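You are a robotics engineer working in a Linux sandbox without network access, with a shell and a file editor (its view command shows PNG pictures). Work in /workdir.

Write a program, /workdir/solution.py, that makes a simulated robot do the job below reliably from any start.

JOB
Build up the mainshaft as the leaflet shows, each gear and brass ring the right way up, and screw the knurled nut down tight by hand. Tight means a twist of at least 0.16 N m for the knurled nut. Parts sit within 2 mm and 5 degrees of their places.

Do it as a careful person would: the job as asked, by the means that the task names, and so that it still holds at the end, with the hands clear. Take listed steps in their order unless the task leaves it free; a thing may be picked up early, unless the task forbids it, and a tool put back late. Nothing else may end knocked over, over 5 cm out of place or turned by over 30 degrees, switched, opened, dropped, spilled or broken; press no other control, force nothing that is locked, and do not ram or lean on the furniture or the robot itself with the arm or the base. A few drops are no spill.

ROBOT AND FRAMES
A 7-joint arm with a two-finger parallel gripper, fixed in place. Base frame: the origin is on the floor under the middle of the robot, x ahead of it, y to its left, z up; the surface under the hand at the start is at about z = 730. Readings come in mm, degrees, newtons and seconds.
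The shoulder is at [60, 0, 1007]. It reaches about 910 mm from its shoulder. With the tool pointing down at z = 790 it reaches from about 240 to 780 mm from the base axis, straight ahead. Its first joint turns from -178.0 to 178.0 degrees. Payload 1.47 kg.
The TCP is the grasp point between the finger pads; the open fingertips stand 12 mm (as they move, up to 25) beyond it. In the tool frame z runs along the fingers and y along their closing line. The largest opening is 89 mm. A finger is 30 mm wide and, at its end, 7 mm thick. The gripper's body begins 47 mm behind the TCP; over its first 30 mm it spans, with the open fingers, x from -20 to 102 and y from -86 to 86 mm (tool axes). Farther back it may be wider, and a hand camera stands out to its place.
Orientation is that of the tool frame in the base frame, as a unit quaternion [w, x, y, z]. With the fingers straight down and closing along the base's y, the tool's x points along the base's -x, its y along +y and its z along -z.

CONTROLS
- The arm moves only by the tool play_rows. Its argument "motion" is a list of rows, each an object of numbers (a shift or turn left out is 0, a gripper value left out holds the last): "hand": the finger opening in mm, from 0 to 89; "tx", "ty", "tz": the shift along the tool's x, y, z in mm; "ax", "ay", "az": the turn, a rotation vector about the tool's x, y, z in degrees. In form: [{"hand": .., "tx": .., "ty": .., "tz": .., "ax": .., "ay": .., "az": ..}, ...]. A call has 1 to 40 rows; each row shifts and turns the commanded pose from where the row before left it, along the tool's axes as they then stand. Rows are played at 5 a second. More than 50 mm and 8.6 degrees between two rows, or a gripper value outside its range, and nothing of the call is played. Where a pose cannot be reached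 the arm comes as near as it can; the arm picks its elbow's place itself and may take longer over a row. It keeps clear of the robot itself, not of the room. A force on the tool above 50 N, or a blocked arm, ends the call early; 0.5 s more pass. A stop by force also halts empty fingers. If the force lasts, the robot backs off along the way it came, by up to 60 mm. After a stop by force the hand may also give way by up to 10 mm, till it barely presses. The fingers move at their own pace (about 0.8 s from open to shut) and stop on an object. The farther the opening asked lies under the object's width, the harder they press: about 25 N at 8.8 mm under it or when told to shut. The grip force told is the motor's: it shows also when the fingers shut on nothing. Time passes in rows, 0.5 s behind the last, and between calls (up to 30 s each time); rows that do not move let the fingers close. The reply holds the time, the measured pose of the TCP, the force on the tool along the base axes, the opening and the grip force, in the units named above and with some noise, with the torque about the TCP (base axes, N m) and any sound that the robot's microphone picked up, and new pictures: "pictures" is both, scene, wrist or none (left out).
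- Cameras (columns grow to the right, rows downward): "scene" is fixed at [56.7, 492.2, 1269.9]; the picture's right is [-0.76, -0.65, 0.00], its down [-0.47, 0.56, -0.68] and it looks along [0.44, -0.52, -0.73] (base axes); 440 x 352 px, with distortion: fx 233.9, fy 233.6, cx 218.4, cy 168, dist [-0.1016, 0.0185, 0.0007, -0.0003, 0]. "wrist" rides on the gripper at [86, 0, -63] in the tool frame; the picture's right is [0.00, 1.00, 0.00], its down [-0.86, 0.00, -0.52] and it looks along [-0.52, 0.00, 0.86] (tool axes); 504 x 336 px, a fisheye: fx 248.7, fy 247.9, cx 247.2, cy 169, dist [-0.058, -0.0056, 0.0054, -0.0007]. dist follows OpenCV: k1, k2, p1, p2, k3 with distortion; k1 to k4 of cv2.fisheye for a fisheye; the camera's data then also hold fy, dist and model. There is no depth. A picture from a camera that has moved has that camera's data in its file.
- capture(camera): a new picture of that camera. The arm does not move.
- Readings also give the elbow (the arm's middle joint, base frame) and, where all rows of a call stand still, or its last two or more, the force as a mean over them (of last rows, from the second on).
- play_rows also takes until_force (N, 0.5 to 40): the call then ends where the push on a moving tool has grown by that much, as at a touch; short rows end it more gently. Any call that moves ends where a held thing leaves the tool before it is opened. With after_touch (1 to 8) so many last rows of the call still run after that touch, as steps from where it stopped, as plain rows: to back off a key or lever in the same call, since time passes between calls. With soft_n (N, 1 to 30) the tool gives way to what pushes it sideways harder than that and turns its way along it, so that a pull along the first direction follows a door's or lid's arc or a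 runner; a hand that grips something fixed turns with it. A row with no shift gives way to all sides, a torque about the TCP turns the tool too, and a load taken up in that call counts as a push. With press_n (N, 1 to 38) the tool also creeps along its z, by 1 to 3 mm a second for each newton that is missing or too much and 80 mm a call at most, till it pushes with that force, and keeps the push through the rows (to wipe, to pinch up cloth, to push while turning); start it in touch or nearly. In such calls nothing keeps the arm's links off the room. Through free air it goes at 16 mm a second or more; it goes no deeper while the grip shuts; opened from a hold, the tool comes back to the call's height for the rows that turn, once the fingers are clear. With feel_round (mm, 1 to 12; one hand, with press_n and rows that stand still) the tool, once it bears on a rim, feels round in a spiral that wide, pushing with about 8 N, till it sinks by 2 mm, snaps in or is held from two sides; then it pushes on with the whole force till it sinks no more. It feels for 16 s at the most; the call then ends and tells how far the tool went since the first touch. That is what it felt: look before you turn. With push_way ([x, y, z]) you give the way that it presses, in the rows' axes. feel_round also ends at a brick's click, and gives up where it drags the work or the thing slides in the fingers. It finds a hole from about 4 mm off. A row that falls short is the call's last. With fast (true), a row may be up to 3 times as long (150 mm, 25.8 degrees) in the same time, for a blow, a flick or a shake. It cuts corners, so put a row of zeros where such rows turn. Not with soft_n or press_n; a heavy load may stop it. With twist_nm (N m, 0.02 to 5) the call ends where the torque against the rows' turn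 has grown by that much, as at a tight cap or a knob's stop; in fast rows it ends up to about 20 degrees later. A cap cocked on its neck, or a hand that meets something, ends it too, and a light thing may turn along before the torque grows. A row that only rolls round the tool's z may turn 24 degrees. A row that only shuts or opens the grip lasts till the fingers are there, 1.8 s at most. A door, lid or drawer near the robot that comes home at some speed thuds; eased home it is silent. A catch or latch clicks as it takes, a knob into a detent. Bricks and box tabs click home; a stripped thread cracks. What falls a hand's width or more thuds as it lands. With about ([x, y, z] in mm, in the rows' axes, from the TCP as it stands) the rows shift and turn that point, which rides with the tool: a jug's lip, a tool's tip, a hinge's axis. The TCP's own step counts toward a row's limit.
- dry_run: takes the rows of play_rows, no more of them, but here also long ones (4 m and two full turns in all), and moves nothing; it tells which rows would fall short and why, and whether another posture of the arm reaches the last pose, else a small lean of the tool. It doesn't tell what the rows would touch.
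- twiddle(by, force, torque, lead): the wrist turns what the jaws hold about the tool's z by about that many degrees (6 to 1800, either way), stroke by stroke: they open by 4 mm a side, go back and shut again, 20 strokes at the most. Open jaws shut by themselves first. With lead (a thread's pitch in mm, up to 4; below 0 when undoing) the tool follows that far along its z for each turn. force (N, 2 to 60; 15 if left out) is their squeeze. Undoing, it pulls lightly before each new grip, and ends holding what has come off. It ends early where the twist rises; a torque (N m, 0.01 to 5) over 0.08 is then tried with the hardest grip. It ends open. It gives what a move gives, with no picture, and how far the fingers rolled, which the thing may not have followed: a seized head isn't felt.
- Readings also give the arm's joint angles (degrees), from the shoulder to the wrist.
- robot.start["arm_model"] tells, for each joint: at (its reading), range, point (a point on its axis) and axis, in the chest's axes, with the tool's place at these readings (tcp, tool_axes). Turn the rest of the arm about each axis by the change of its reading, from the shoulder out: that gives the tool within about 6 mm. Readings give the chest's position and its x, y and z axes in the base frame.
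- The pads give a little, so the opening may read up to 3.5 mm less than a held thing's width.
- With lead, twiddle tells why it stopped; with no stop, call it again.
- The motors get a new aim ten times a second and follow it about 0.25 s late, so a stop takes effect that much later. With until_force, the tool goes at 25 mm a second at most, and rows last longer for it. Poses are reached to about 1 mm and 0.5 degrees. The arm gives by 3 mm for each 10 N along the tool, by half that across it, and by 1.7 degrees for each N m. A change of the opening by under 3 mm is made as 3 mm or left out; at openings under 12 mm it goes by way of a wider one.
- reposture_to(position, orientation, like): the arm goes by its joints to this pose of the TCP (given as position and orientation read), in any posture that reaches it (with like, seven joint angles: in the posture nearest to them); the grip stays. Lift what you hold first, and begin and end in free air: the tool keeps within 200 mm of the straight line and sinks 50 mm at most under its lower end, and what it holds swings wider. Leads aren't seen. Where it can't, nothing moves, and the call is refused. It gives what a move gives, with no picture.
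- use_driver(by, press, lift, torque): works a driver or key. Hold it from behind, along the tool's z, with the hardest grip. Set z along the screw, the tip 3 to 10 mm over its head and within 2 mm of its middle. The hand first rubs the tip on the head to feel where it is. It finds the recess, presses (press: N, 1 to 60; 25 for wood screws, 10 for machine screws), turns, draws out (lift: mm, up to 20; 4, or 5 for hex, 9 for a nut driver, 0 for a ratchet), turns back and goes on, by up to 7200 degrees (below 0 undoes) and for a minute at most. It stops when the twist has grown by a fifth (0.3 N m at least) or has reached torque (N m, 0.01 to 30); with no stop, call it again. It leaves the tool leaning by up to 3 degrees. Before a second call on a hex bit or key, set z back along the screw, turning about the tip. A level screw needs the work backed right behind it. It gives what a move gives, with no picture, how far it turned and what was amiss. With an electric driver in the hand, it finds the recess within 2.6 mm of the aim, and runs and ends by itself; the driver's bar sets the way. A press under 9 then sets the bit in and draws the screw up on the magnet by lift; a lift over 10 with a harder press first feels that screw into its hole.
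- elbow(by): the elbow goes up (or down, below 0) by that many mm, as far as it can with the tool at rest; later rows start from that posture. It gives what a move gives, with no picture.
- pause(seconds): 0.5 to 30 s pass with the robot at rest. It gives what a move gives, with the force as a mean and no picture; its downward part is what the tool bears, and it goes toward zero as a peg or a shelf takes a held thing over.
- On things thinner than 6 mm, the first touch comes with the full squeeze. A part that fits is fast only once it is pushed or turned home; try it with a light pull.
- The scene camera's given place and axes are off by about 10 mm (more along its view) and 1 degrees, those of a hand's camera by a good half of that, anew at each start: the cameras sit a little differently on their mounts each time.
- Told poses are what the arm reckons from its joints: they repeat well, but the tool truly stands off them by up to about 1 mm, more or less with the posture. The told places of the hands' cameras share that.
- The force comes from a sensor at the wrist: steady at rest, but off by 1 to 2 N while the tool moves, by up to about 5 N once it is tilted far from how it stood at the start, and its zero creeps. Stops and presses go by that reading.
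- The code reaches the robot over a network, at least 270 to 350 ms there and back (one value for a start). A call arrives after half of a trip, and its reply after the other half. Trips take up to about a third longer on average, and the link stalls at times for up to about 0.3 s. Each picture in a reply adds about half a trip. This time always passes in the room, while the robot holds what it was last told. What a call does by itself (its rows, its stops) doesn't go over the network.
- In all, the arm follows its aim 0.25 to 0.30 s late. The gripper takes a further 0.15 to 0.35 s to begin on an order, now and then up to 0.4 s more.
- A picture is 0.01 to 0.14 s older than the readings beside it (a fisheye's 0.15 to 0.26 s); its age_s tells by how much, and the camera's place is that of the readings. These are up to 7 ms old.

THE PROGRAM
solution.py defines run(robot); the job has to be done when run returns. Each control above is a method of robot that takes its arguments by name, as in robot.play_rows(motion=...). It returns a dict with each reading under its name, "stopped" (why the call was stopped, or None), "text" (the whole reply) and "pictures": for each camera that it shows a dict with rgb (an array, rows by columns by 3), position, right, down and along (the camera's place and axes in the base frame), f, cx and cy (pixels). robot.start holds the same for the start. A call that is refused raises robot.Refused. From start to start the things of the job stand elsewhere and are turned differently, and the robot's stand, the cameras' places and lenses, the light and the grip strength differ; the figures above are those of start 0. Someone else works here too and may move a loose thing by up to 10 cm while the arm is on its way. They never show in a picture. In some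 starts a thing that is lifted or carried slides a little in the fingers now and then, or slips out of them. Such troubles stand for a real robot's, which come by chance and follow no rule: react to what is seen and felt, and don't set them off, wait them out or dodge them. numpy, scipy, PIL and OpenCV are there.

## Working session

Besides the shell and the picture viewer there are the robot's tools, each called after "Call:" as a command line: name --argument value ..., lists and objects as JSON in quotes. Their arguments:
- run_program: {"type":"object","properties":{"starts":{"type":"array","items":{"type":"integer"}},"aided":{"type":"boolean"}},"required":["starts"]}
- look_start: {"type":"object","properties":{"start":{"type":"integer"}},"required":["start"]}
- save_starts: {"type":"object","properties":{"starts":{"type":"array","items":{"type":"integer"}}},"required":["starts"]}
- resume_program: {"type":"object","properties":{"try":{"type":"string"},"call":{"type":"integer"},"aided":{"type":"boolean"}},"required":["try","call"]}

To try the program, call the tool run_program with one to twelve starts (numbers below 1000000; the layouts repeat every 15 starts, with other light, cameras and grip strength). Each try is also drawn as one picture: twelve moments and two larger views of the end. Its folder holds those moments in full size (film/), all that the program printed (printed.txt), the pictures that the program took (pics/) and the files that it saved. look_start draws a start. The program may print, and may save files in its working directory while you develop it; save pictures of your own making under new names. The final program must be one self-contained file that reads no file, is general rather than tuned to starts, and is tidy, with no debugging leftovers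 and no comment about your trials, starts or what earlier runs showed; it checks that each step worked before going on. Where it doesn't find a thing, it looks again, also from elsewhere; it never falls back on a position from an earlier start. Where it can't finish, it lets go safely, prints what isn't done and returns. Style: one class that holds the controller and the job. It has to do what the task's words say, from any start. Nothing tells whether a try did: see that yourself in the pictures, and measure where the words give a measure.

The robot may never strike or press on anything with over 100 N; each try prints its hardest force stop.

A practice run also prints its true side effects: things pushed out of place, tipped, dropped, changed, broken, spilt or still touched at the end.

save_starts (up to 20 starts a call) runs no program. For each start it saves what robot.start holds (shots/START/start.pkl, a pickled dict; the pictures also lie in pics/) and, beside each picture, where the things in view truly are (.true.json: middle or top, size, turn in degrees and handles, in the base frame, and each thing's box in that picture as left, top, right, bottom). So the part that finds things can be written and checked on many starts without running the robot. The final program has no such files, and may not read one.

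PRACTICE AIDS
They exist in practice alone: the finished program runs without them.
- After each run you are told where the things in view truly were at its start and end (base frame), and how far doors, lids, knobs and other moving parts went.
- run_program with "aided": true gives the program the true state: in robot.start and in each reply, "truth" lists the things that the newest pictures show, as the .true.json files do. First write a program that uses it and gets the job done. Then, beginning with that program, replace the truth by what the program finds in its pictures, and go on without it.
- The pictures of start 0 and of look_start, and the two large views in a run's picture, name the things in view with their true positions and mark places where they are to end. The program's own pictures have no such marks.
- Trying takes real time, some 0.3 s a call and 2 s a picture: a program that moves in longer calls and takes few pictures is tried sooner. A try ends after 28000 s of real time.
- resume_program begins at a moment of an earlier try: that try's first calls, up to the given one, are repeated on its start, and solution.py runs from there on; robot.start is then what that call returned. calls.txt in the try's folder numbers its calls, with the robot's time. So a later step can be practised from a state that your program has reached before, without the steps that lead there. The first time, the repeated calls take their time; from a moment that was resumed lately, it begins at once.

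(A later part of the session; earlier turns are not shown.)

```bash
cd /workdir && cat src/f_job.py
```

```text
# ---------------------------------------------------------------- the job

FIRST_SEAT, NUT_PITCH, TIGHT = 774.0, 1.75, 0.16
RING, SLEEVE, NUT = KINDS["ring"], KINDS["sleeve"], KINDS["nut"]
ROW = ("tx", "ty", "tz", "ax", "ay", "az")

# Sweeps of the camera: its height, and its places along and across the bench, counted from between the boards.
WIDE_SWEEP = 325, (-360, -140, 140, 360), (-90, 130)
CLOSE_SWEEP = 290, (-500, -330, -160, 0, 160, 330, 500), (-130, 30, 190)

# The leaflet: the part, its side (1: cone or collar up, -1: down, 0: either), the height of its seat,
# how far above the seat it meets what centres it, and how high on it the fingers end.
LEAFLET = [Record(kind=KINDS[name], side=side, seat=seat, gate=gate, grip=grip,
                  leans=(0,) if name == "nut" else (35, 39) if seat + grip < 835 else (0, 12, 24, 35))
           for name, side, seat, gate, grip in (
    ("sleeve", 0, 774.0, 0, 5.0), ("white gear", 1, 774.0, 19, 1.8), ("ring", 1, 787.5, 5.5, -3.0),
    ("hub", 0, 793.0, 0, 1.8), ("collar", 0, 790.0, 13, 1.5), ("ring", -1, 803.0, 5.5, -1.5),
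    ("sleeve", 0, 803.0, 0, 8.0), ("yellow gear", -1, 803.0, 19, 8.0), ("spacer", 0, 822.0, 0, 1.2),
    ("sleeve", 0, 830.0, 0, 8.0), ("red gear", 1, 830.0, 19, 1.8), ("ring", 1, 843.5, 5.5, -3.0),
    ("hub", 0, 849.0, 0, 1.8), ("collar", 0, 846.0, 13, 1.5), ("ring", -1, 859.0, 5.5, -1.5),
    ("sleeve", 0, 859.0, 0, 8.0), ("blue gear", -1, 859.0, 19, 8.5), ("bearing", 0, 878.0, 0, 1.8),
    ("nut", 0, 891.0, 0, 3.5))]

SLEEVE_ENDWISE = Record(name="sleeve", width=SLEEVE.height, height=SLEEVE.width)


class MainshaftBuilder:
    """Finds the parts, threads them on the shaft in the leaflet's order and screws the nut down."""

    def __init__(self, robot):
        self.robot = robot
        self.note(robot.start)
        self.arm = read_arm(robot.start)
        self.mount = self.green = self.plate = self.shaft = self.held = self.anchor = None
        self.boards, self.walls, self.posts, self.things = [], [], [], []
        self.ruled_out, self.missed, self.sightings, self.done = [], [], [], []
        self.leaflet, self.twist = np.zeros((0, 3)), 0.0
#MOVE
    def outline(self):
        """Balls that outline the hand and what it holds."""
        balls = hand_points(self.opening)
        return balls if self.held is None else np.r_[balls, [(*self.held.centre, self.held.kind.width / 2)]]

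    def obstacles(self, skip=None, shaft=True):
        """The solids to keep clear of, the boards first; till the stand is found, all that is near the bench's top."""
        if self.plate is None:
            return [slab([0, 0, TABLE], np.eye(3), [2000, 2000, 190])]
        solids = [slab(box.centre, box.frame, box.half + [1.5, 1.5, 0]) for box in self.boards + [self.plate]]
        solids += self.walls + self.posts + [drum(cell * [1, 1, 0] + TABLE * UP, UP, 20, 280) for cell in self.leaflet]
        solids += [drum(thing.centre - thing.axis * (thing.kind.height / 2 + 1), thing.axis,
                        thing.kind.width / 2 + 1.5, thing.kind.height + 2)
                   for thing in self.things if thing is not skip and thing.score > 0.63]
        if shaft:
            top = self.stack_top()
            if skip is not None and self.on_shaft(skip.centre):
                top = min(top, skip.centre[2]) - 25
            solids += [drum(self.shaft + low * UP, UP, size, high - low) for size, low, high in (
                (9, TABLE, SHAFT_TOP), (24, TABLE, min(top, FIRST_SEAT)), (31, FIRST_SEAT, top)) if high > low]
        return solids

    def stack_top(self):
        return max([FIRST_SEAT] + [step.seat + step.kind.height for step in self.done])

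    def on_shaft(self, point):
        return np.linalg.norm((point - self.shaft)[:2]) < 16 and point[2] > FIRST_SEAT

    # ------------------------------------------------------------ looking

    def photo(self):
        """The wrist picture of the last reply, or a new one."""
        if "wrist" not in (self.reply.get("pictures") or {}):
            self.play([], rest=2, pictures="wrist")
        view = make_view(self.reply["pictures"]["wrist"], self.position, self.frame, self.opening)
        return view if self.mount is None else mounted(view, self.mount)

    def painted(self, view):
        """A view for finding loose parts: what the shaft hides is left out."""
        top = self.stack_top()
        pieces = ([(12, top), (12, SHAFT_TOP + 3)], [(31, PLATE), (31, top)])
        return paint(view, self.green, np.any([cover(view, self.shaft + circles(np.array(piece), 12)[0], 1)
                                               for piece in pieces], 0))

    def look(self, spot, height, opening=89):
        """A picture from as nearly straight above a spot as the arm can manage, or None."""
        inward = unit((SHOULDER - spot) * [1, 1, 0])
        options = [(spot + height * (UP + back * inward), hand_frame(yaw, lean), -40 * abs(back) - abs(lean + 25) / 5)
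                   for back in (0, 0.25, 0.5, -0.25) for lean in (-35, -25, -15) for yaw in range(0, 360, 15)]
        eyes, frames, merit = map(np.array, zip(*options))
        rays = np.einsum("nij,ni->nj", frames, unit(spot - eyes))
        merit -= 100 * (np.abs(np.degrees(np.arctan2(-rays[:, 0], rays[:, 2])) - 26) > 16)
        pose = self.best_pose(eyes - frames @ CAMERA, frames, merit)
        return self.photo() if pose is not None and self.travel(*pose, opening=opening, pictures="wrist") else None

    def find_stand(self):
        """Finds the shaft's blue plate and the two boards, first where the start's pictures suggest."""
        aims = []
        for picture in self.robot.start["pictures"].values():
            view = make_view(picture, self.position, self.frame, self.opening)
            aims += [box.centre for box in find_slabs([paint(view, bench_colour(view))], SHOULDER, 850, "blue",
                                                      PLATE, (8000, 32000), 3.0)]
        aims += [SHOULDER + turn(UP, heading) @ [330, 0, 0] for heading in (0, 50, 100, 150, -50, -100, -150)]
        for aim in aims:
            for _ in range(2):
                aim = np.r_[(SHOULDER + unit((aim - SHOULDER) * [1, 1, 0]) * min(radius(aim), 480))[:2], TABLE]
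                frame = hand_frame(bearing(aim) + 180, -25)
                pose = self.best_pose((aim + 490 * UP - frame @ CAMERA)[None], frame[None])
                if pose is None:
                    break
                self.travel(*pose, opening=89)
                view = self.photo()
                self.green = bench_colour(view)
                paint(view, self.green)
                plates = find_slabs([view], aim, 450, "blue", PLATE, (12000, 26000))
                if not plates:
                    break
                aim = plates[0].centre
                if self.map_bench([view], aim):
                    return view
        raise RuntimeError("the mainshaft's stand and the two boards were not found")

    def map_bench(self, views, centre):
        """Takes the plate, the boards and the leaflet from some views; tells whether they are there."""
        plates = find_slabs(views, centre, 150, "blue", PLATE, (12000, 26000))
        boards = find_slabs(views, centre, 520, "wood", BOARD, (45000, 110000))[:2]
        if not plates or len(boards) < 2:
            return False
        self.plate, self.boards, self.walls = plates[0], boards, find_bench_ends(views, boards)
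        self.shaft = self.plate.centre * [1, 1, 0]
        covered = find_spots(views, centre, 520, self.shaft)[1]
        self.leaflet = np.unique(np.round(covered / 8), axis=0) * 8
        if len(covered):
            nearest = np.linalg.norm(self.leaflet[:, None] - self.leaflet[None], axis=2)
            self.leaflet = self.leaflet[(nearest < 13).sum(1) >= 8]
            kept = []
            for cell in sorted(self.leaflet, key=lambda cell: np.linalg.norm(cell[:2] - self.shaft[:2])):
                if all(np.linalg.norm(cell - other) > 36 for other in kept):
                    kept.append(cell)
            self.leaflet = np.array(kept).reshape(-1, 3)
        return True

    def sweep(self, height, columns, rows):
        """Pictures from a grid of places over the bench; till the camera's mount is known, at changing openings."""
        offsets = [(u, v) for number, v in enumerate(rows) for u in columns[::-1 if number % 2 else 1]]
        across = unit((self.boards[1].centre - self.boards[0].centre) * [1, 1, 0])
        middle, views = (self.boards[0].centre + self.boards[1].centre) / 2, []
        away = np.cross(across, UP) * np.sign(np.cross(across, UP) @ (middle - SHOULDER))
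        for number, (sideways, back) in enumerate(offsets):
            spot = middle + sideways * across + back * away
            spot += unit((spot - SHOULDER) * [1, 1, 0]) * (np.clip(radius(spot), 330, 720) - radius(spot))
            views.append(self.look(spot, height, (89, 62, 36, 14)[number % 4] if self.mount is None else 89))
        return [view for view in views if view is not None]

    def survey(self):
        """Finds the stand, measures how the wrist camera sits, and lists the parts."""
        views = [self.find_stand()]
        views += self.sweep(*WIDE_SWEEP)
        self.mount = find_mount(views)
        views = [self.painted(mounted(view, self.mount)) for view in views[1:]]
        self.map_bench(views, self.shaft)
        self.take_stock(views, self.shaft, 560)
        gears = [thing for thing in self.things if thing.kind is KINDS["white gear"]]
        self.anchor = max(gears, key=lambda thing: thing.score).centre if gears else self.shaft

    def take_stock(self, views, centre, reach):
        """Replaces the list of loose things within reach of a place by what the views show there."""
        def shown(spot):
            return views_of(views, spot, 3) if np.linalg.norm((spot - centre)[:2]) < reach else []

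        spots = [(thing.centre, thing.kind.width / 2) for thing in self.things if thing.score > 0.75]
        known, self.things = len(spots), [thing for thing in self.things if not shown(thing.centre)]
        for number, (spot, size) in enumerate(spots + find_spots(views, centre, reach + 50, self.shaft)[0]):
            taken = any(np.linalg.norm((spot - thing.centre)[:2]) < thing.kind.width / 2 for thing in self.things)
            if shown(spot) and not taken and np.linalg.norm(self.leaflet - spot, axis=1).min(initial=99) > 30:
                fits = recognise(shown(spot), spot, size, self.boards + [self.plate], LEAFLET[len(self.done)].kind)
                if fits and fits[0].score > (0.75 if number < known else 0.45):
                    self.enlist(Record(**vars(fits[0]), fits=fits))

    def enlist(self, new):
        """Adds a thing to the list; of two that claim one place, the likelier stays."""
        def rival(thing):
            return np.linalg.norm((thing.centre - new.centre)[:2]) < max(thing.kind.width, new.kind.width) / 2

        if all(thing.score < new.score for thing in filter(rival, self.things)):
            self.things = [thing for thing in self.things if not rival(thing)] + [new]

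    def shaft_views(self, height):
        """Pictures of the shaft at a height, from two sides that are a quarter turn apart."""
        views = []
        for sides in ((-20, 0, 20, 160, 180, 200), (-110, -90, -70, 70, 90, 110)):
            leans = np.repeat((30, 15, 0), len(sides))
            frames = np.array([hand_frame(bearing(self.shaft) + side, lean) for side, lean in zip(sides * 3, leans)])
            back = (SHAFT_TOP - height) * (0.5 - leans[:, None] / 200) * np.cross(frames[:, :, 1], UP)
            pose = self.best_pose(self.shaft + (SHAFT_TOP + 45) * UP - frames @ [12, 0, 20] - back, frames,
                                  leans / 2 - np.abs((np.array(sides * 3) + 45) % 90 - 45) / 4)
            if pose is not None and self.travel(*pose, opening=89, pictures="wrist"):
                views.append(self.photo())
        if not views:
            raise RuntimeError("the arm could not get to the shaft")
        return views

    def find_shaft(self):
        """Measures where the shaft's end stands."""
        views = [paint(view, self.green) for view in self.shaft_views(SHAFT_TOP)]
        end = self.shaft + (SHAFT_TOP - SHAFT_END.height / 2) * UP
        shifts = np.mgrid[-9:9.1:1.0, -9:9.1:1.0, 0:1].reshape(3, -1).T
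        end += shifts[agreement(SHAFT_END, end, UP, views, shifts).argmax()]
        fit = refine(SHAFT_END, end, UP, views, (1, 1, 0), rounds=9)
        if fit.score < 0.35:
            raise RuntimeError("the shaft's end was not found")
        self.shaft = fit.centre * [1, 1, 0]

    def felt_shaft(self, point):
        """Corrects the shaft's place by a point on it that was found by touch."""
        off = (point - self.shaft) * [1, 1, 0]
        self.shaft = self.shaft + off * np.interp(np.linalg.norm(off), (1.5, 4), (0.35, 0.85))

    def find_threaded(self, step):
        """The pose on the shaft in which pictures best show the step's part."""
        bare = np.array([(SHAFT_RADIUS, min(step.seat + step.kind.height + 6, SHAFT_TOP)), (SHAFT_RADIUS, SHAFT_TOP)])
        views = [paint(view, self.green, cover(view, self.shaft + circles(bare, 12)[0], 1))
                 for view in self.shaft_views(step.seat)]
        return threaded(step.kind, UP * (step.side or 1), views, self.shaft, step.seat)

    # ------------------------------------------------------------ picking up

    def candidate(self, step, any_side=False):
        """The loose thing that is likeliest to be the step's part: of sure ones, one that fell by the shaft,
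        else the nearest to the first gear's place."""
        sides, ranked = (0,) if any_side else (0, step.side), []
        barred = [spot for spot, kind, side in self.ruled_out if kind is step.kind and side in sides]
        for thing in self.things:
            score = max([fit.score for fit in thing.fits if fit.kind is step.kind], default=0)
            if score > 0.45 and all(np.linalg.norm(spot - thing.centre) >= 15 for spot in barred):
                sure = thing.kind is step.kind and score > 0.75
                fallen = np.linalg.norm((thing.centre - self.shaft)[:2]) < 90
                remoteness = 0 if fallen else np.linalg.norm(thing.centre - self.anchor)
                ranked.append((remoteness if sure else 5000 - score, thing))
        return min(ranked, key=lambda entry: entry[0])[1] if ranked else None

    def plan_grip(self, part, kind, up, leans, corners, setbacks=(0,), yaws=range(0, 360, 10)):
        """The best way to take a part across its rim: the hand at one of some leans from the axis `up`,
        the fingers' lowest corners at one of some heights on it, and set back from the usual place or not."""
        away, options = UP if abs(up[2]) < 0.6 else up, []
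        outward = (part.centre - self.shaft) * [1, 1, 0]
        if np.linalg.norm(outward) < kind.width / 2 + 45 and not self.on_shaft(part.centre):
            away = unit(away + unit(outward))
< truncated lines 249-454 >
...        self.shift(-16 * UP, 1, until_force=3)
        centre = self.position + self.frame @ held.centre
        self.set_hand(held.kind.width + 14)
        self.held = None
        self.shift(60 * UP, 12)
        if step is LEAFLET[len(self.done)]:
            self.sightings.append(centre)
        self.look_round(centre)

    def look_round(self, spot):
        """Takes stock of what lies about a place."""
        view = self.look(np.r_[spot[:2], BOARD], 260)
        if view is not None:
            self.take_stock([self.painted(view)], spot, 220)

    # ------------------------------------------------------------ putting on

    def foot(self):
        """The middle of the held part's underside."""
        return self.position + self.frame @ (self.held.centre - self.held.axis * self.held.kind.height / 2)

    def go_over_shaft(self, height, lean, point):
        """Takes a point of the tool over the shaft's end, with the hand turned so that it can go down to a height."""
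        sides = np.array([*range(-130, -40, 10), *range(50, 140, 10)])
        frames = np.array([hand_frame(bearing(self.shaft) + side, lean) for side in sides])
        lowered = self.shaft + height * UP - frames @ point
        gap = clearance(self.obstacles(shaft=False), lowered, frames, hand_points(self.opening))
        room = self.postures(lowered, frames)[1]
        merit = -np.abs(np.abs(sides) - 90) / 3 - 5 * (sides < 0) + np.minimum(room, 25) - 500 * (gap < 5)
        pose = self.best_pose(lowered + (SHAFT_TOP + 45 - height) * UP, frames, merit, 5)
        return pose is not None and self.travel(*pose)

    def carry_to_shaft(self, step):
        """Brings the held part level over the shaft's end; tells whether it is there and still well held."""
        for _ in range(3):
            lean = self.lean()
            if not self.go_over_shaft(step.seat, lean, self.held.centre - self.held.axis * step.kind.height / 2):
                return False
            self.shift(self.shaft + (SHAFT_TOP + 18) * UP - self.foot(), 10, rest=2, pictures="wrist")
            if self.still_holding() and step.kind is not RING:
                self.follow_slide()
            if not self.still_holding() or not self.well_held(step):
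                return False
            if lean == self.lean():
                break
        return True

    def follow_slide(self):
        """Looks how far the held part has slid or turned in the fingers."""
        held, views = self.held, [paint(self.photo(), self.green)]
        centre, up = self.position + self.frame @ held.centre, self.frame @ held.axis
        drops, turns = np.mgrid[-2:12.1:1, -30:31:6].reshape(2, -1)
        scores = agreement(held.kind, centre, up * held.side, views, np.outer(-drops, up),
                           np.outer(np.radians(turns), self.frame[:, 1]))
        best = (scores - np.abs(drops) / 200 - np.abs(turns) / 300).argmax()
        fit = refine(held.kind, centre - drops[best] * up, turn(self.frame[:, 1], turns[best]) @ up * held.side,
                     views, (1, 1, 3))
        across = np.cross(centre - views[0].eye, self.frame[:, 1])
        slide = (fit.centre - centre) @ across / (up @ across)
        axis = unit(fit.axis @ self.frame * [1, 0, 1]) * held.side
        if fit.score > 0.8 and abs(slide) > 1.5:
            held.centre = held.centre + slide * held.axis
        if fit.score > 0.8 and axis @ held.axis < math.cos(math.radians(7)):
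            held.axis = axis

    def lower(self, height, step, force, over=None):
        """Takes the held part's underside to a height, straight or to a given line; tells whether it met something."""
        line = self.position if over is None else over
        return bool(self.move_to(np.r_[line[:2], self.position[2] + height - self.foot()[2]], step, until_force=force))

    def feel_for_middle(self):
        """Where the tool has the held part's wide bore centred, from touching the shaft on its four sides."""
        slack, middle = self.held.kind.bore - SHAFT_RADIUS, self.position
        across = unit(self.frame[:, 1] * [1, 1, 0])
        for way in (np.cross(across, UP), across):
            ends = []
            for side in (way, -way):
                if not self.move_to(middle + (slack - 2.5) * side, 4, until_force=4):
                    self.move_to(middle + (slack + 5) * side, 0.7, until_force=3)
                ends.append(self.position)
            middle = middle + ((ends[0] + ends[1]) / 2 - middle) @ way * way
            self.move_to(middle, 4)
        self.felt_shaft(self.foot() + middle - self.position)
        return middle

    def feel_in(self, width, force=8):
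        """Feels round with the held part for the way on down."""
        self.play([], rest=3, feel_round=width, **self.pressing(force))

    def seat(self, step):
        """Threads the held part on the shaft and lowers it till it bears; tells whether that is at or near its seat."""
        clear = min(SHOULDER_TOP - 6, max(SHOULDER_TOP - step.kind.height, step.seat + step.gate + 3))
        over = self.position + self.shaft - self.foot()
        self.lower(SHAFT_TOP + 4, 4, 6, over)
        for _ in range(3):
            if not self.still_holding() or not self.lower(clear, 1.5, 6) or not self.still_holding():
                break
            self.feel_in(4)
        over = over if step.kind is RING else None
        for attempt in range(4):
            if step.gate and step.kind is not RING and self.still_holding():
                self.lower(clear, 5, 15)
                over = self.feel_for_middle()
            for above, pace, force in ((step.gate + 6, 5, 6), (-5, 1, 5), (-5, 1, 7)):
                if not self.still_holding():
                    return False
                height = step.seat + above
                if self.foot()[2] > height and self.lower(height, pace, force, over) and self.bears(step):
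                    return True
            if not self.still_holding() or self.foot()[2] < step.seat - 3:
                return False
            if attempt or not step.gate:
                self.feel_in(2)
                if self.still_holding() and self.foot()[2] < step.seat + 8:
                    return True
        return False

    def bears(self, step):
        """Whether the held part has come to a stop where it should: a ring is let go a little above its seat."""
        return self.still_holding() and -3 < self.foot()[2] - step.seat < (8 if step.kind is RING else 2)

    def press_home(self, step, lean=None):
        """Feels with the fingertips how high the step's part stands above its place, and rubs it in if it
        stands proud. Returns the height that is left, which is below zero where the part is missing.
        With a lean given, the hand is already round the shaft."""
        opening = np.clip(step.kind.width - 11, 20.5, 37)
        top = step.seat + (13.7 if step.side > 0 and step.kind is not RING else step.kind.height)
        in_place, lean = (False, 35 * (top < 850)) if lean is None else (True, lean)
        tip = np.array([15 - np.interp(lean, (0, 12), (15, 0)), 0, fingertip(opening)])
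        if in_place:
            self.move_to(self.shaft + (top + 9) * UP - self.frame @ tip, 4, until_force=5)
        elif not self.go_over_shaft(top, lean, tip):
            return -99
        self.set_hand(opening)
        over = self.shaft + top * UP - self.frame @ tip
        for size in (3.2, 7, 0):
            if not self.move_to(over + 7 * UP, 3, until_force=4):
                self.move_to(over - 5 * UP, 0.8, until_force=3)
            proud, middle = self.position[2] - over[2], self.position
            doubtful = proud > 2.2 or step.kind is RING and step.side < 0 and size == 3.2
            if not doubtful or not size or proud > step.gate + 4:
                break
            radii = np.interp(np.arange(32), (0, 4, 27, 31), (0.5, 1.5, min(size, opening / 2 - SHAFT_RADIUS - 1), 0))
            spiral = [(middle + turn(UP, 45 * k) @ [reach, 0, 0], self.frame) for k, reach in enumerate(radii)]
            self.play(spiral, 2, **self.pressing(3))
            self.move_to(over + (proud + 5) * UP, 4)
        self.shift(6 * UP, 4, opening=opening + 12)
        self.rise()
        return proud

    def start_nut(self, step):
        """Sets the nut on the thread and turns it till a light pull no longer lifts it."""
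        for _ in range(5):
            self.roll(min(-45 - self.reply["joint angles"][6], 0))
            if self.still_holding() and not self.lower(SHAFT_TOP + 4, 4, 5, self.position + self.shaft - self.foot()):
                self.lower(step.seat, 0.8, 3)
            if not self.still_holding():
                break
            self.feel_in(4, 6)
            self.roll(200, self.held.centre, press_n=4)
            if self.shift(5 * UP, 0.8, until_force=4) and self.still_holding():
                self.set_hand(step.kind.width + 12)
                self.held.centre = self.held.centre * [0, 0, 1]
                self.shift((self.shaft - self.foot()) * [1, 1, 0], 2)
                return True
            if not self.still_holding():
                break
        return False

    def try_twist(self, step):
        """Twists the nut on with the hardest grip, and returns the most that it bears at rest.
        The pads catch and slip on the knurl, so the twist is read at many places."""
        self.roll(min(110 - self.reply["joint angles"][6], 0))
        zero, twists = self.reply["moment"][2], []
        self.set_hand(step.kind.width - 15)
        for _ in range(14):
            self.roll(3)
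            twists.append(self.reply["moment"][2] - zero)
        self.set_hand(step.kind.width + 16)
        return float(np.mean(sorted(twists)[-2:]))

    def screw_down(self, step):
        """Runs the nut down its thread and tightens it; tells whether it was started."""
        if not self.start_nut(step):
            return False
        for _ in range(8):
            left = self.foot()[2] - step.seat
            turns = np.clip(left / NUT_PITCH + 0.5, 1.5, 2.5)
            if turns * NUT_PITCH > left + 1:
                self.shift((turns * NUT_PITCH - left - 0.5) * UP, 2)
            stopped = self.note(self.robot.twiddle(by=360 * turns, force=20, torque=TIGHT + 0.07, lead=NUT_PITCH))
            if stopped or self.foot()[2] < step.seat + 2:
                self.twist = max(self.twist, self.try_twist(step))
                if self.twist > TIGHT + 0.02:
                    break
        return True

    def may_sit(self, step, fit):
        """Whether a part on the shaft may be at its seat or just above it, as far as the pictures tell."""
        centred = np.linalg.norm((fit.centre - self.shaft)[:2]) < 4.5 or step.kind is not RING
        return fit.score < 0.7 or centred and fit.centre[2] < step.seat + step.gate + step.kind.height + 4

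    def put_on(self, step):
        """Takes the held part to its seat, and sees to it if it hangs on the shaft; tells whether it sits.
        If not, it lies on the bench again."""
        for attempt in range(6):
            where = self.shaft
            if self.held is not None:
                placed = self.carry_to_shaft(step) and (self.screw_down if step.kind is NUT else self.seat)(step)
                if not placed and self.still_holding():
                    self.take_back(step)
                    return False
                where = self.position
                if self.let_go(step, placed):
                    return True
            fit = self.find_threaded(step) if np.linalg.norm((where - self.shaft)[:2]) < 70 else None
            if fit and step.kind is not NUT and self.may_sit(step, fit):
                proud = self.press_home(step)
                if -1.5 < proud < (2.2 if attempt < 3 else 4) and fit.score > 0.55:
                    return True
                fit = self.find_threaded(step) if proud > -1.5 else fit
            if fit is None or fit.score < 0.7:
                self.look_round(where)
                return False
            grip = self.choose_grip(fit, step)
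            taken = grip is not None and self.travel(*grip.hover, opening=grip.opening) and self.pick(fit, grip)
            if taken and not self.well_held(step):
                self.put_down(step)
                return False
        raise RuntimeError(f"the {step.kind.name} hangs on the shaft")

    def let_go(self, step, placed):
        """Opens the hand and takes it up off the shaft; tells whether a placed part was felt to be on its seat."""
        felt = placed and (step.kind is NUT or step.kind is not RING and self.foot()[2] < step.seat + 2)
        lean = self.lean() if placed else None
        if felt and step.kind is not NUT:
            self.felt_shaft(self.foot())
        self.set_hand(step.kind.width + 14)
        self.held = None
        if placed and not felt:
            return -1.5 < self.press_home(step, lean) < 2.2
        self.rise()
        return felt

    def take_back(self, step):
        """Takes a part that would not go on back to a board, and checks that the stand is where it was."""
        if self.on_shaft(self.foot()):
            self.lower(SHAFT_TOP + 40, 5, 25)
        if self.still_holding():
            self.put_down(step)
        view = self.look(self.plate.centre, 400)
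        plates = find_slabs([self.painted(view)], self.shaft, 250, "blue", PLATE, (9000, 26000)) if view else []
        if plates and np.linalg.norm(plates[0].centre - self.plate.centre) > 12:
            self.plate, self.shaft = plates[0], plates[0].centre * [1, 1, 0]
            self.find_shaft()

    def build(self):
        """Puts on the parts that are not on yet, in the leaflet's order."""
        for step in LEAFLET[len(self.done):]:
            for _ in range(6):
                self.fetch(step)
                if self.put_on(step):
                    break
            else:
                raise RuntimeError(f"the {step.kind.name} could not be seated")
            self.done.append(step)
            self.sightings = []

    def withdraw(self):
        """Lays down what the hand still holds, and takes the hand clear of the work."""
        if self.still_holding():
            self.take_back(LEAFLET[len(self.done)])
        self.rise(140)

    def work(self):
        """Does the job, and says what is left undone."""
        for stages in ((self.survey, self.find_shaft, self.build), (self.withdraw,)):
            try:
                for stage in stages:
                    stage()
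            except (RuntimeError, ValueError, self.robot.Refused) as trouble:
                print("Stopped:", trouble)
        if len(self.done) < len(LEAFLET):
            print("Not put on:", ", ".join(step.kind.name for step in LEAFLET[len(self.done):]))
        elif self.twist < TIGHT:
            print(f"The nut is not tight: it was twisted with {self.twist:.2f} N m only.")
        else:
            print(f"The mainshaft is built up, and the nut bears a twist of {self.twist:.2f} N m.")
```

```bash
cd /workdir && sed -n 245,460p src/f_job.py
```

```text
        away, options = UP if abs(up[2]) < 0.6 else up, []
        outward = (part.centre - self.shaft) * [1, 1, 0]
        if np.linalg.norm(outward) < kind.width / 2 + 45 and not self.on_shaft(part.centre):
            away = unit(away + unit(outward))
        for lean, setback, corner, yaw in itertools.product(leans, setbacks, corners, yaws):
            behind = np.interp(abs(lean), (0, 12, 30, 39, 60), (15, 5, 2.5, 2.2, -2)) + setback
            if kind is RING or corner + behind * math.tan(math.radians(abs(lean))) < kind.height - 2.5:
                frame, side = frame_about(up) @ hand_frame(yaw, lean), math.copysign(1, lean)
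                low = part.centre + up * (corner - kind.height / 2) + side * behind * np.cross(up, frame[:, 1])
                options.append((low - frame @ [15 * side, 0, fingertip(kind.width)], frame,
                                -abs(lean - leans[0]) / 3 - 5 * (corner - corners[0]) - 30 * abs(frame[2, 1])))
        if not options:
            return None
        positions, frames, merit = map(np.array, zip(*options))
        for missed in self.missed:
            merit -= 30 * (np.einsum("nij,ij->n", frames, missed) > 2.7)
        solids, shallow = self.obstacles(skip=part), kind is RING and corners[0] > 0
        for opening in (kind.width + 16, kind.width + 7)[shallow:]:
            gap = clearance(solids, positions, frames, hand_points(kind.width))
            for lift in (0, 12, 30):
                good = gap > 0.6
                if good.any():
                    lifted = clearance(solids, positions[good] + lift * away, frames[good], hand_points(opening))
                    gap[good] = np.minimum(gap[good], lifted)
            good = gap > 0.6
            if good.any():
                room = self.postures(positions[good], frames[good])[1]
                worth = merit[good] + 4 * np.minimum(gap[good], 1.5) + np.where(room > 4, np.minimum(room, 25), -np.inf)
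                hover = self.best_pose(positions[good] + 45 * away, frames[good], worth, 6)
                if hover is not None:
                    return Record(kind=kind, hover=hover, away=away, up=up, opening=opening, shallow=shallow)
        return None

    def choose_grip(self, part, step):
        """A grip with which a part can go on the shaft; failing that, one with which it can be laid handier."""
        kind, wanted = part.kind, part.axis * (step.side or np.sign(part.axis[2] + 1e-9))

        def heights(lowest):
            return [(min(lowest, -1.5), -1.5), (1.2, 2.2)] if kind is RING else [lowest + np.array([0, 1.2, 2.4, 4])]

        if abs(wanted[2]) < 0.6:
            ways = [(kind, up, (-55, -50, -45, 40), corners, (5, 9, 12))
                    for up in ([wanted] if step.side else [wanted, -wanted]) for corners in heights(1.2)]
            if kind is SLEEVE:
                across = wanted @ frame_about(UP)
                yaw = math.degrees(math.atan2(across[0], -across[1]))
                ways.append((SLEEVE_ENDWISE, UP, (0, 30, -30, 40), (2, 6, 10), (0, 5, 10), (yaw, yaw + 180)))
        elif wanted[2] < 0:
            ways = [(kind, -wanted, (-58, -54, -50), corners) for corners in heights(0.8)]
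        else:
            ways = [(kind, wanted, step.leans, corners) for corners in heights(step.grip)]
        if abs(wanted[2]) >= 0.6:
            ways += [(kind, wanted * np.sign(wanted[2]), (0, 15, -15, 30, -30, 40, -45), corners, setbacks)
                     for setbacks in ((0,), (5, 10))[:2 - (kind is RING)] for corners in heights(1.2)]
        return next(filter(None, (self.plan_grip(part, *way) for way in ways)), None)

    def approach(self, step, spot, any_side, height=155):
        """Looks closely at a thing and, if it is the step's part, hovers over it. Returns the part and its grip."""
        top = self.look(spot, height)
        if top is None:
            self.ruled_out.append((spot, step.kind, 0))
            return None
        views = [self.painted(top)]
        for board in self.boards:
            realign(board, top)
        self.take_stock(views, spot, 105)
        near = [thing for thing in self.things if np.linalg.norm(thing.centre - spot) < 14]
        if not near or near[0].kind is not step.kind or near[0].score < 0.75:
            self.ruled_out += [(thing.centre, step.kind, 0) for thing in near]
            return None
        part = near[0]
        if step.side and abs(part.axis[2]) > 0.6:
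            part.axis = part.axis * np.sign(part.axis[2]) * step.side
        for _ in range(4):
            grip = self.choose_grip(part, step)
            if grip is None:
                self.sightings.append(part.centre)
                break
            there = np.linalg.norm(grip.hover[0] - self.position) < 25 and grip.hover[1][:, 2] @ self.frame[:, 2] > 0.96
            if len(views) > 1 and there:
                return part, grip
            if not self.travel(*grip.hover, opening=grip.opening, pictures="wrist"):
                self.missed.append(grip.hover[1])
                continue
            views.append(paint(self.photo(), self.green))
            fit = settle(part, views, self.boards + [self.plate])
            if refine(fit.kind, fit.centre, fit.axis, views[-1:], (0.7, 0.7, 0), rounds=3).score < 0.6:
                self.missed.append(grip.hover[1])
                if len(self.missed) % 3:
                    return None
                break
            part.centre, part.axis = fit.centre, fit.axis
            if step.side * part.axis[2] < -0.6 and not any_side:
                self.ruled_out.append((part.centre, step.kind, step.side))
                return None
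        self.ruled_out.append((part.centre, step.kind, 0))
        return None

    def gripping(self, kind):
        """Whether the fingers press on something as wide as a part of this kind."""
        return -3.6 < self.opening - kind.width < 1.6 and self.reply["grasp_force"] > 1.5

    def pick(self, part, grip):
        """Goes down round a part, grips it and lifts it; tells whether the hand has it.
        A ring that lies flat is pinched gently, with the fingertips on the ground: a hard squeeze wedges it out."""
        position, frame = grip.hover[0] - 45 * grip.away, grip.hover[1]
        self.play(straight((self.aim, self.frame), (position + 28 * grip.away, frame), 10, 5), 1,
                  grip.opening if abs(grip.opening - self.opening) > 2 else None)
        if not self.move_to(position + 3 * grip.away, 4, until_force=4):
            self.move_to(position - 4 * grip.shallow * grip.away, 0.6 if grip.shallow else 1, until_force=3)
        if (self.position - position) @ grip.away < 3:
            if grip.shallow:
                self.play([], rest=3, **self.pressing(10))
                self.play([], rest=4, opening=grip.kind.width - 3, **self.pressing(10))
            else:
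                self.set_hand(grip.kind.width - 10)
            if self.gripping(grip.kind):
                self.held = Record(kind=grip.kind, centre=(part.centre - self.position) @ self.frame * [1, 0, 1],
                                   axis=unit(grip.up @ self.frame * [1, 0, 1]), side=np.sign(part.axis @ grip.up))
                if abs(part.centre[2] - part.kind.height / 2 - BOARD - POST) < 1:
                    self.posts.append(drum(np.r_[part.centre[:2], BOARD], UP, part.kind.width / 2 - 3, POST + 3.5))
                self.things = [thing for thing in self.things if thing is not part]
                if self.on_shaft(part.centre):
                    self.lower(SHAFT_TOP + 40, 4, 25)
                elif not self.shift(16 * grip.away, 4):
                    self.shift(50 * UP, 15, rest=1)
                return self.still_holding()
            self.set_hand(grip.opening)
        self.missed.append(frame)
        self.shift(45 * grip.away, 12)
        return False

    def still_holding(self):
        """Whether a part is in the hand; if it has just gone, notes where."""
        if self.held is not None and not self.gripping(self.held.kind):
            print(f"The {self.held.kind.name} slipped out of the fingers.")
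            self.held = None
            self.sightings.append(self.position)
        return self.held is not None

    def fetch(self, step):
        """Finds the step's part and takes it in the hand, with a grip that suits its seat."""
        searches, self.missed = 0, []
        for _ in range(30):
            any_side = step.kind is not RING or searches > 0 and self.candidate(step) is None
            thing = self.candidate(step, any_side)
            if thing is None:
                searches += 1
                if searches > 3:
                    break
                if searches > 1:
                    self.make_room(step)
                self.search(searches)
                continue
            found = self.approach(step, thing.centre, any_side, 155 + 25 * searches)
            if found and not self.pick(*found):
                self.look_round(found[0].centre)
            elif found:
                if self.well_held(step):
                    return
                self.put_down(step)
        raise RuntimeError(f"no {step.kind.name} could be found and picked up")

    def make_room(self, step):
        """Lays aside the part that is likeliest to hide the step's part or to hem it in."""
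        gaps = [(np.linalg.norm((thing.centre - place)[:2]), thing) for place in self.sightings
                for thing in self.things if thing.kind is not step.kind and thing.score > 0.75]
        gap, thing = min(gaps, key=lambda entry: entry[0], default=(math.inf, None))
        if gap < 70:
            other = next(other for other in LEAFLET if other.kind is thing.kind)
            found = self.approach(other, thing.centre, True)
            if found and self.pick(*found):
                self.put_down(other)

    def search(self, effort):
        """Looks the whole bench over again, more closely after the first time."""
        self.ruled_out = []
        views = self.sweep(*(WIDE_SWEEP if effort == 1 else CLOSE_SWEEP))
        self.take_stock([self.painted(view) for view in views], self.shaft, 650)

    def lean(self):
        """How far the hand leans when the held part is level."""
        return math.degrees(math.atan2(-self.held.axis[0], -self.held.axis[2]))

    def well_held(self, step):
        """Whether the held part is the right way up, at a lean with which the hand can take it to its seat."""
        return (self.held.kind is step.kind and step.side in (0, self.held.side)
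                and step.leans[0] - 2.5 < self.lean() < step.leans[-1] + 2.5)

    def put_down(self, step):
        """Lays the held part on a free place of a board: level, or tipped past its edge if it has to turn over."""
        held, solids = self.held, self.obstacles()[len(self.boards):]
        lean = 50 if step.side == -held.side and self.lean() < -47 else np.clip(self.lean(), -60, 45)
        spots = np.concatenate([board.centre + board.half[2] * UP + np.mgrid[-80:81:20, -80:81:20, 0:1].reshape(3, -1).T
                                @ board.frame.T for board in self.boards])
        space = np.min([distance(solid, spots + 5 * UP) for solid in solids], 0)
        spots = spots[np.argsort(np.abs([radius(spot) - 470 for spot in spots]) / 10 - np.minimum(space, 80))[:6]]
        upright = abs((hand_frame(0, lean) @ held.axis)[2])
        rest = held.kind.height / 2 * upright + held.kind.width / 2 * math.sqrt(max(1 - upright ** 2, 0))
        frames = np.array([hand_frame(yaw, lean) for yaw in range(0, 360, 20)] * len(spots))
        places = np.repeat(spots, 18, 0) + rest * UP - frames @ held.centre
        gap = clearance(solids, places, frames, hand_points(held.kind.width + 14))
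        room = self.postures(places, frames)[1]
        merit = np.minimum(gap, 25) + np.minimum(room, 25) - 500 * (room < 4)
        pose = self.best_pose(places + 40 * UP, frames, merit, 5)
        if pose is None:
            raise RuntimeError(f"there is no place to lay the {held.kind.name} down")
        self.travel(*pose)
        if self.still_holding() and not self.shift(-32 * UP, 4, until_force=4):
            self.shift(-16 * UP, 1, until_force=3)
        centre = self.position + self.frame @ held.centre
        self.set_hand(held.kind.width + 14)
        self.held = None
        self.shift(60 * UP, 12)
        if step is LEAFLET[len(self.done)]:
            self.sightings.append(centre)
```

```bash
cd /workdir && cat src/e_move.py && cat src/a_head.py
```

```text
    # ------------------------------------------------------------ moving

    def note(self, reply):
        """Takes over the readings of a reply; returns why the call was stopped, or None."""
        w, x, y, z = reply["orientation"]
        self.reply = reply
        self.position = np.array(reply["position"], float)
        self.frame = Rotation.from_quat([x, y, z, w]).as_matrix()
        self.opening = reply["grip_width"]
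        self.aim, self.aim_readings = self.position, 1
        return reply.get("stopped")

    def play(self, poses, rest=0, opening=None, pictures="none", **options):
        """Goes through tool poses and rests for some rows; returns why it was stopped, or None.
        The tool scatters about the commanded place, so that place is kept as a running mean."""
        rows, position, frame, readings = [], self.aim, self.frame, self.aim_readings
        for next_position, next_frame in poses:
            twist = Rotation.from_matrix(frame.T @ next_frame).as_rotvec(degrees=True)
            rows.append(dict(zip(ROW, np.r_[frame.T @ (next_position - position), twist].tolist())))
            position, frame = next_position, next_frame
        rows += [{"tx": 0.0} for _ in range(rest)]
        if opening is not None:
            rows[len(poses) > 3]["hand"] = float(opening)
        for first in range(0, len(rows), 40):
            shown = pictures if first + 40 >= len(rows) else "none"
            if self.note(self.robot.play_rows(motion=rows[first:first + 40], pictures=shown, **options)):
                return self.reply["stopped"]
        if "press_n" not in options and np.linalg.norm(self.position - position) < 2:
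            self.aim_readings = min(readings + bool(poses), 4)
            self.aim = position + (self.position - position) * bool(poses) / self.aim_readings
        return None

    def move_to(self, position, step=20.0, **options):
        """Moves the tool in a straight line, without turning it."""
        return self.play(straight((self.aim, self.frame), (position, self.frame), step), **options)

    def shift(self, way, step=20.0, **options):
        return self.move_to(self.position + way, step, **options)

    def roll(self, degrees, pivot=np.zeros(3), **options):
        """Turns the tool about its own axis, or about a parallel one through a point of the tool."""
        frames = [self.frame @ turn(UP, angle) for angle in np.linspace(0, degrees, int(abs(degrees) / 8) + 2)[1:]]
        return self.play([(self.aim + (self.frame - frame) @ pivot, frame) for frame in frames], 2, **options)

    def rise(self, above=60):
        """Goes straight up till the hand is above the shaft."""
        self.shift(max(SHAFT_TOP + above - self.position[2], 5) * UP, 20)

    def set_hand(self, opening):
        self.play([], rest=2, opening=opening)

    def pressing(self, force):
        """The options of a move during which the tool presses straight down."""
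        return {"press_n": force, "push_way": (self.frame.T @ -UP).tolist()}

    def swing(self, start, end, first, last):
        """Poses and joint angles on the way between two postures on which all joints turn evenly,
        and whether the arm reaches both ends."""
        (first,), first_room = solve_arm(self.arm, start[0][None], start[1][None], first)
        (last,), last_room = solve_arm(self.arm, end[0][None], end[1][None], last)
        joints = np.linspace(first, last, 200)
        positions, frames = arm_pose(self.arm, joints)[:2]
        turns = Rotation.from_matrix(frames[1:] @ frames[:-1].transpose(0, 2, 1)).magnitude()
        effort = np.maximum(np.linalg.norm(np.diff(positions, axis=0), axis=1) / 38, np.degrees(turns) / 7)
        marks = np.flatnonzero(np.diff(np.floor(np.cumsum(effort)))) + 1
        poses = [(positions[k], frames[k]) for k in marks] + [end]
        return poses, joints[np.r_[marks, -1]], min(first_room, last_room) > -60

    def route(self, position, frame, joints):
        """The lowest way to a pose that keeps the hand, what it holds and the forearm off all things."""
        now, balls, solids = np.array(self.reply["joint angles"], float), self.outline(), self.obstacles()
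        best = None
        for height in (0, 840, 880, 920, 960, 1000, 1050, 1100):
            start = np.r_[self.position[:2], max(self.position[2], height)], self.frame
            end = np.r_[position[:2], max(position[2], height)], frame
            middle, postures, reached = self.swing(start, end, now, joints)
            gap = min(clearance(solids, *map(np.array, zip(*middle)), balls).min(),
                      arm_gap(self.arm, postures, solids).min() + 10)
            if best is None or reached and gap > best[0]:
                up = straight((self.position, self.frame), start, 35) if height > self.position[2] else []
                best = gap, up + middle + (straight(end, (position, frame), 25) if height > position[2] else [])
            if reached and gap > 14:
                break
        return best[1]

    def travel(self, position, frame, joints, opening=None, **options):
        """Goes through free air to a pose, changing the opening on the way; tells whether it got there.
        If it meets something, it backs off and gives the pose up."""
        if abs(self.reply["joint angles"][2]) > 25:
            self.note(self.robot.elbow(by=150))
        for _ in range(3):
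            start, poses = (self.position, self.frame), self.route(position, frame, joints)
            if opening is None or abs(opening - self.opening) < 2:
                stopped = self.play(poses, 2, **options)
            else:
                stopped = self.play(poses, max(3, 10 - len(poses)), opening, **options)
            if self.held is not None and not self.still_holding():
                break
            if stopped:
                reached = np.argmin([np.linalg.norm(pose[0] - self.position) for pose in poses])
                back = ([start] + poses)[max(reached - 3, 0)]
                self.play(straight((self.aim, self.frame), back, 20), 2)
                break
            twist = Rotation.from_matrix(frame @ self.frame.T).magnitude()
            if np.linalg.norm(position - self.position) < 4 and twist < math.radians(2.5):
                return True
            self.rise()
        return False

    def postures(self, positions, frames):
        """Joint angles for tool poses, and the room that each leaves the arm: to its limits and to all things."""
        joints, room = solve_arm(self.arm, positions, frames)
        return joints, np.minimum(room, arm_gap(self.arm, joints, self.obstacles()))

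    def best_pose(self, positions, frames, merit=0.0, least_gap=15.0):
        """Of some tool poses, the one that is clear of all things, easy for the arm and near at hand; or None."""
        joints, room = self.postures(positions, frames)
        gap = clearance(self.obstacles(), positions, frames, self.outline())
        effort = np.abs(joints - self.reply["joint angles"]).max(1)
        score = np.where((room > 4) & (gap > least_gap), merit + np.minimum(room, 25) - effort / 20, -np.inf)
        k = score.argmax()
        return (positions[k], frames[k], joints[k]) if np.isfinite(score[k]) else None
"""Builds up a gearbox mainshaft: finds the parts with the wrist camera, threads them on by feel, tightens the nut.

Lengths are in mm, angles in degrees, and places in the base frame unless said otherwise.
"""
import itertools
import math
from types import SimpleNamespace as Record

import cv2
import numpy as np
from scipy import ndimage
from scipy.optimize import least_squares
from scipy.spatial.transform import Rotation

UP = np.array([0.0, 0.0, 1.0])
SHOULDER = np.array([60.0, 0.0, 1007.0])
TABLE = 730.0
BOARD, PLATE, POST = 739.0, 746.0, 8.0
SHAFT_TOP, SHOULDER_TOP, SHAFT_RADIUS = 901.0, 888.0, 8.6
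CAMERA = np.array([86.0, 0.0, -63.0])


def unit(v):
    v = np.asarray(v, float)
    return v / (np.linalg.norm(v, axis=-1, keepdims=True) + 1e-12)


def turn(axis, degrees):
    return Rotation.from_rotvec(unit(axis) * math.radians(degrees)).as_matrix()


def frame_about(axis):
    """A frame whose third column is `axis`."""
    first = unit(np.cross([0, 1, 0] if abs(axis[1]) < 0.9 else [1, 0, 0], axis))
    return np.stack([first, np.cross(axis, first), axis], 1)


def hand_frame(yaw, lean):
    """Tool axes with the camera looking towards `yaw` and the fingers leaning that way."""
    return turn(UP, yaw) @ turn([0, 1, 0], -lean) @ np.diag([-1.0, 1.0, -1.0])


def bearing(p):
    return math.degrees(math.atan2(p[1] - SHOULDER[1], p[0] - SHOULDER[0]))


def radius(p):
    return math.hypot(p[0] - SHOULDER[0], p[1] - SHOULDER[1])


def project(view, points):
    """Pixels of base-frame points in a picture."""
    c = (points - view.eye) @ view.axes.T
    k = view.dist
    if view.fisheye:
        r = np.hypot(c[..., 0], c[..., 1]) + 1e-9
        t = np.arctan2(r, c[..., 2])
        s = t * t
        gain = t * (1 + s * (k[0] + s * (k[1] + s * (k[2] + s * k[3])))) / r
        x, y = c[..., 0] * gain, c[..., 1] * gain
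    else:
        depth = np.maximum(c[..., 2], 1e-3)
        a, b = c[..., 0] / depth, c[..., 1] / depth
        s = np.minimum(a * a + b * b, 4.0)
        gain = 1 + s * (k[0] + s * (k[1] + s * k[4]))
        x = a * gain + 2 * k[2] * a * b + k[3] * (s + 2 * a * a)
        y = b * gain + k[2] * (s + 2 * b * b) + 2 * k[3] * a * b
    return np.stack([x, y], -1) * view.focal + view.middle
```

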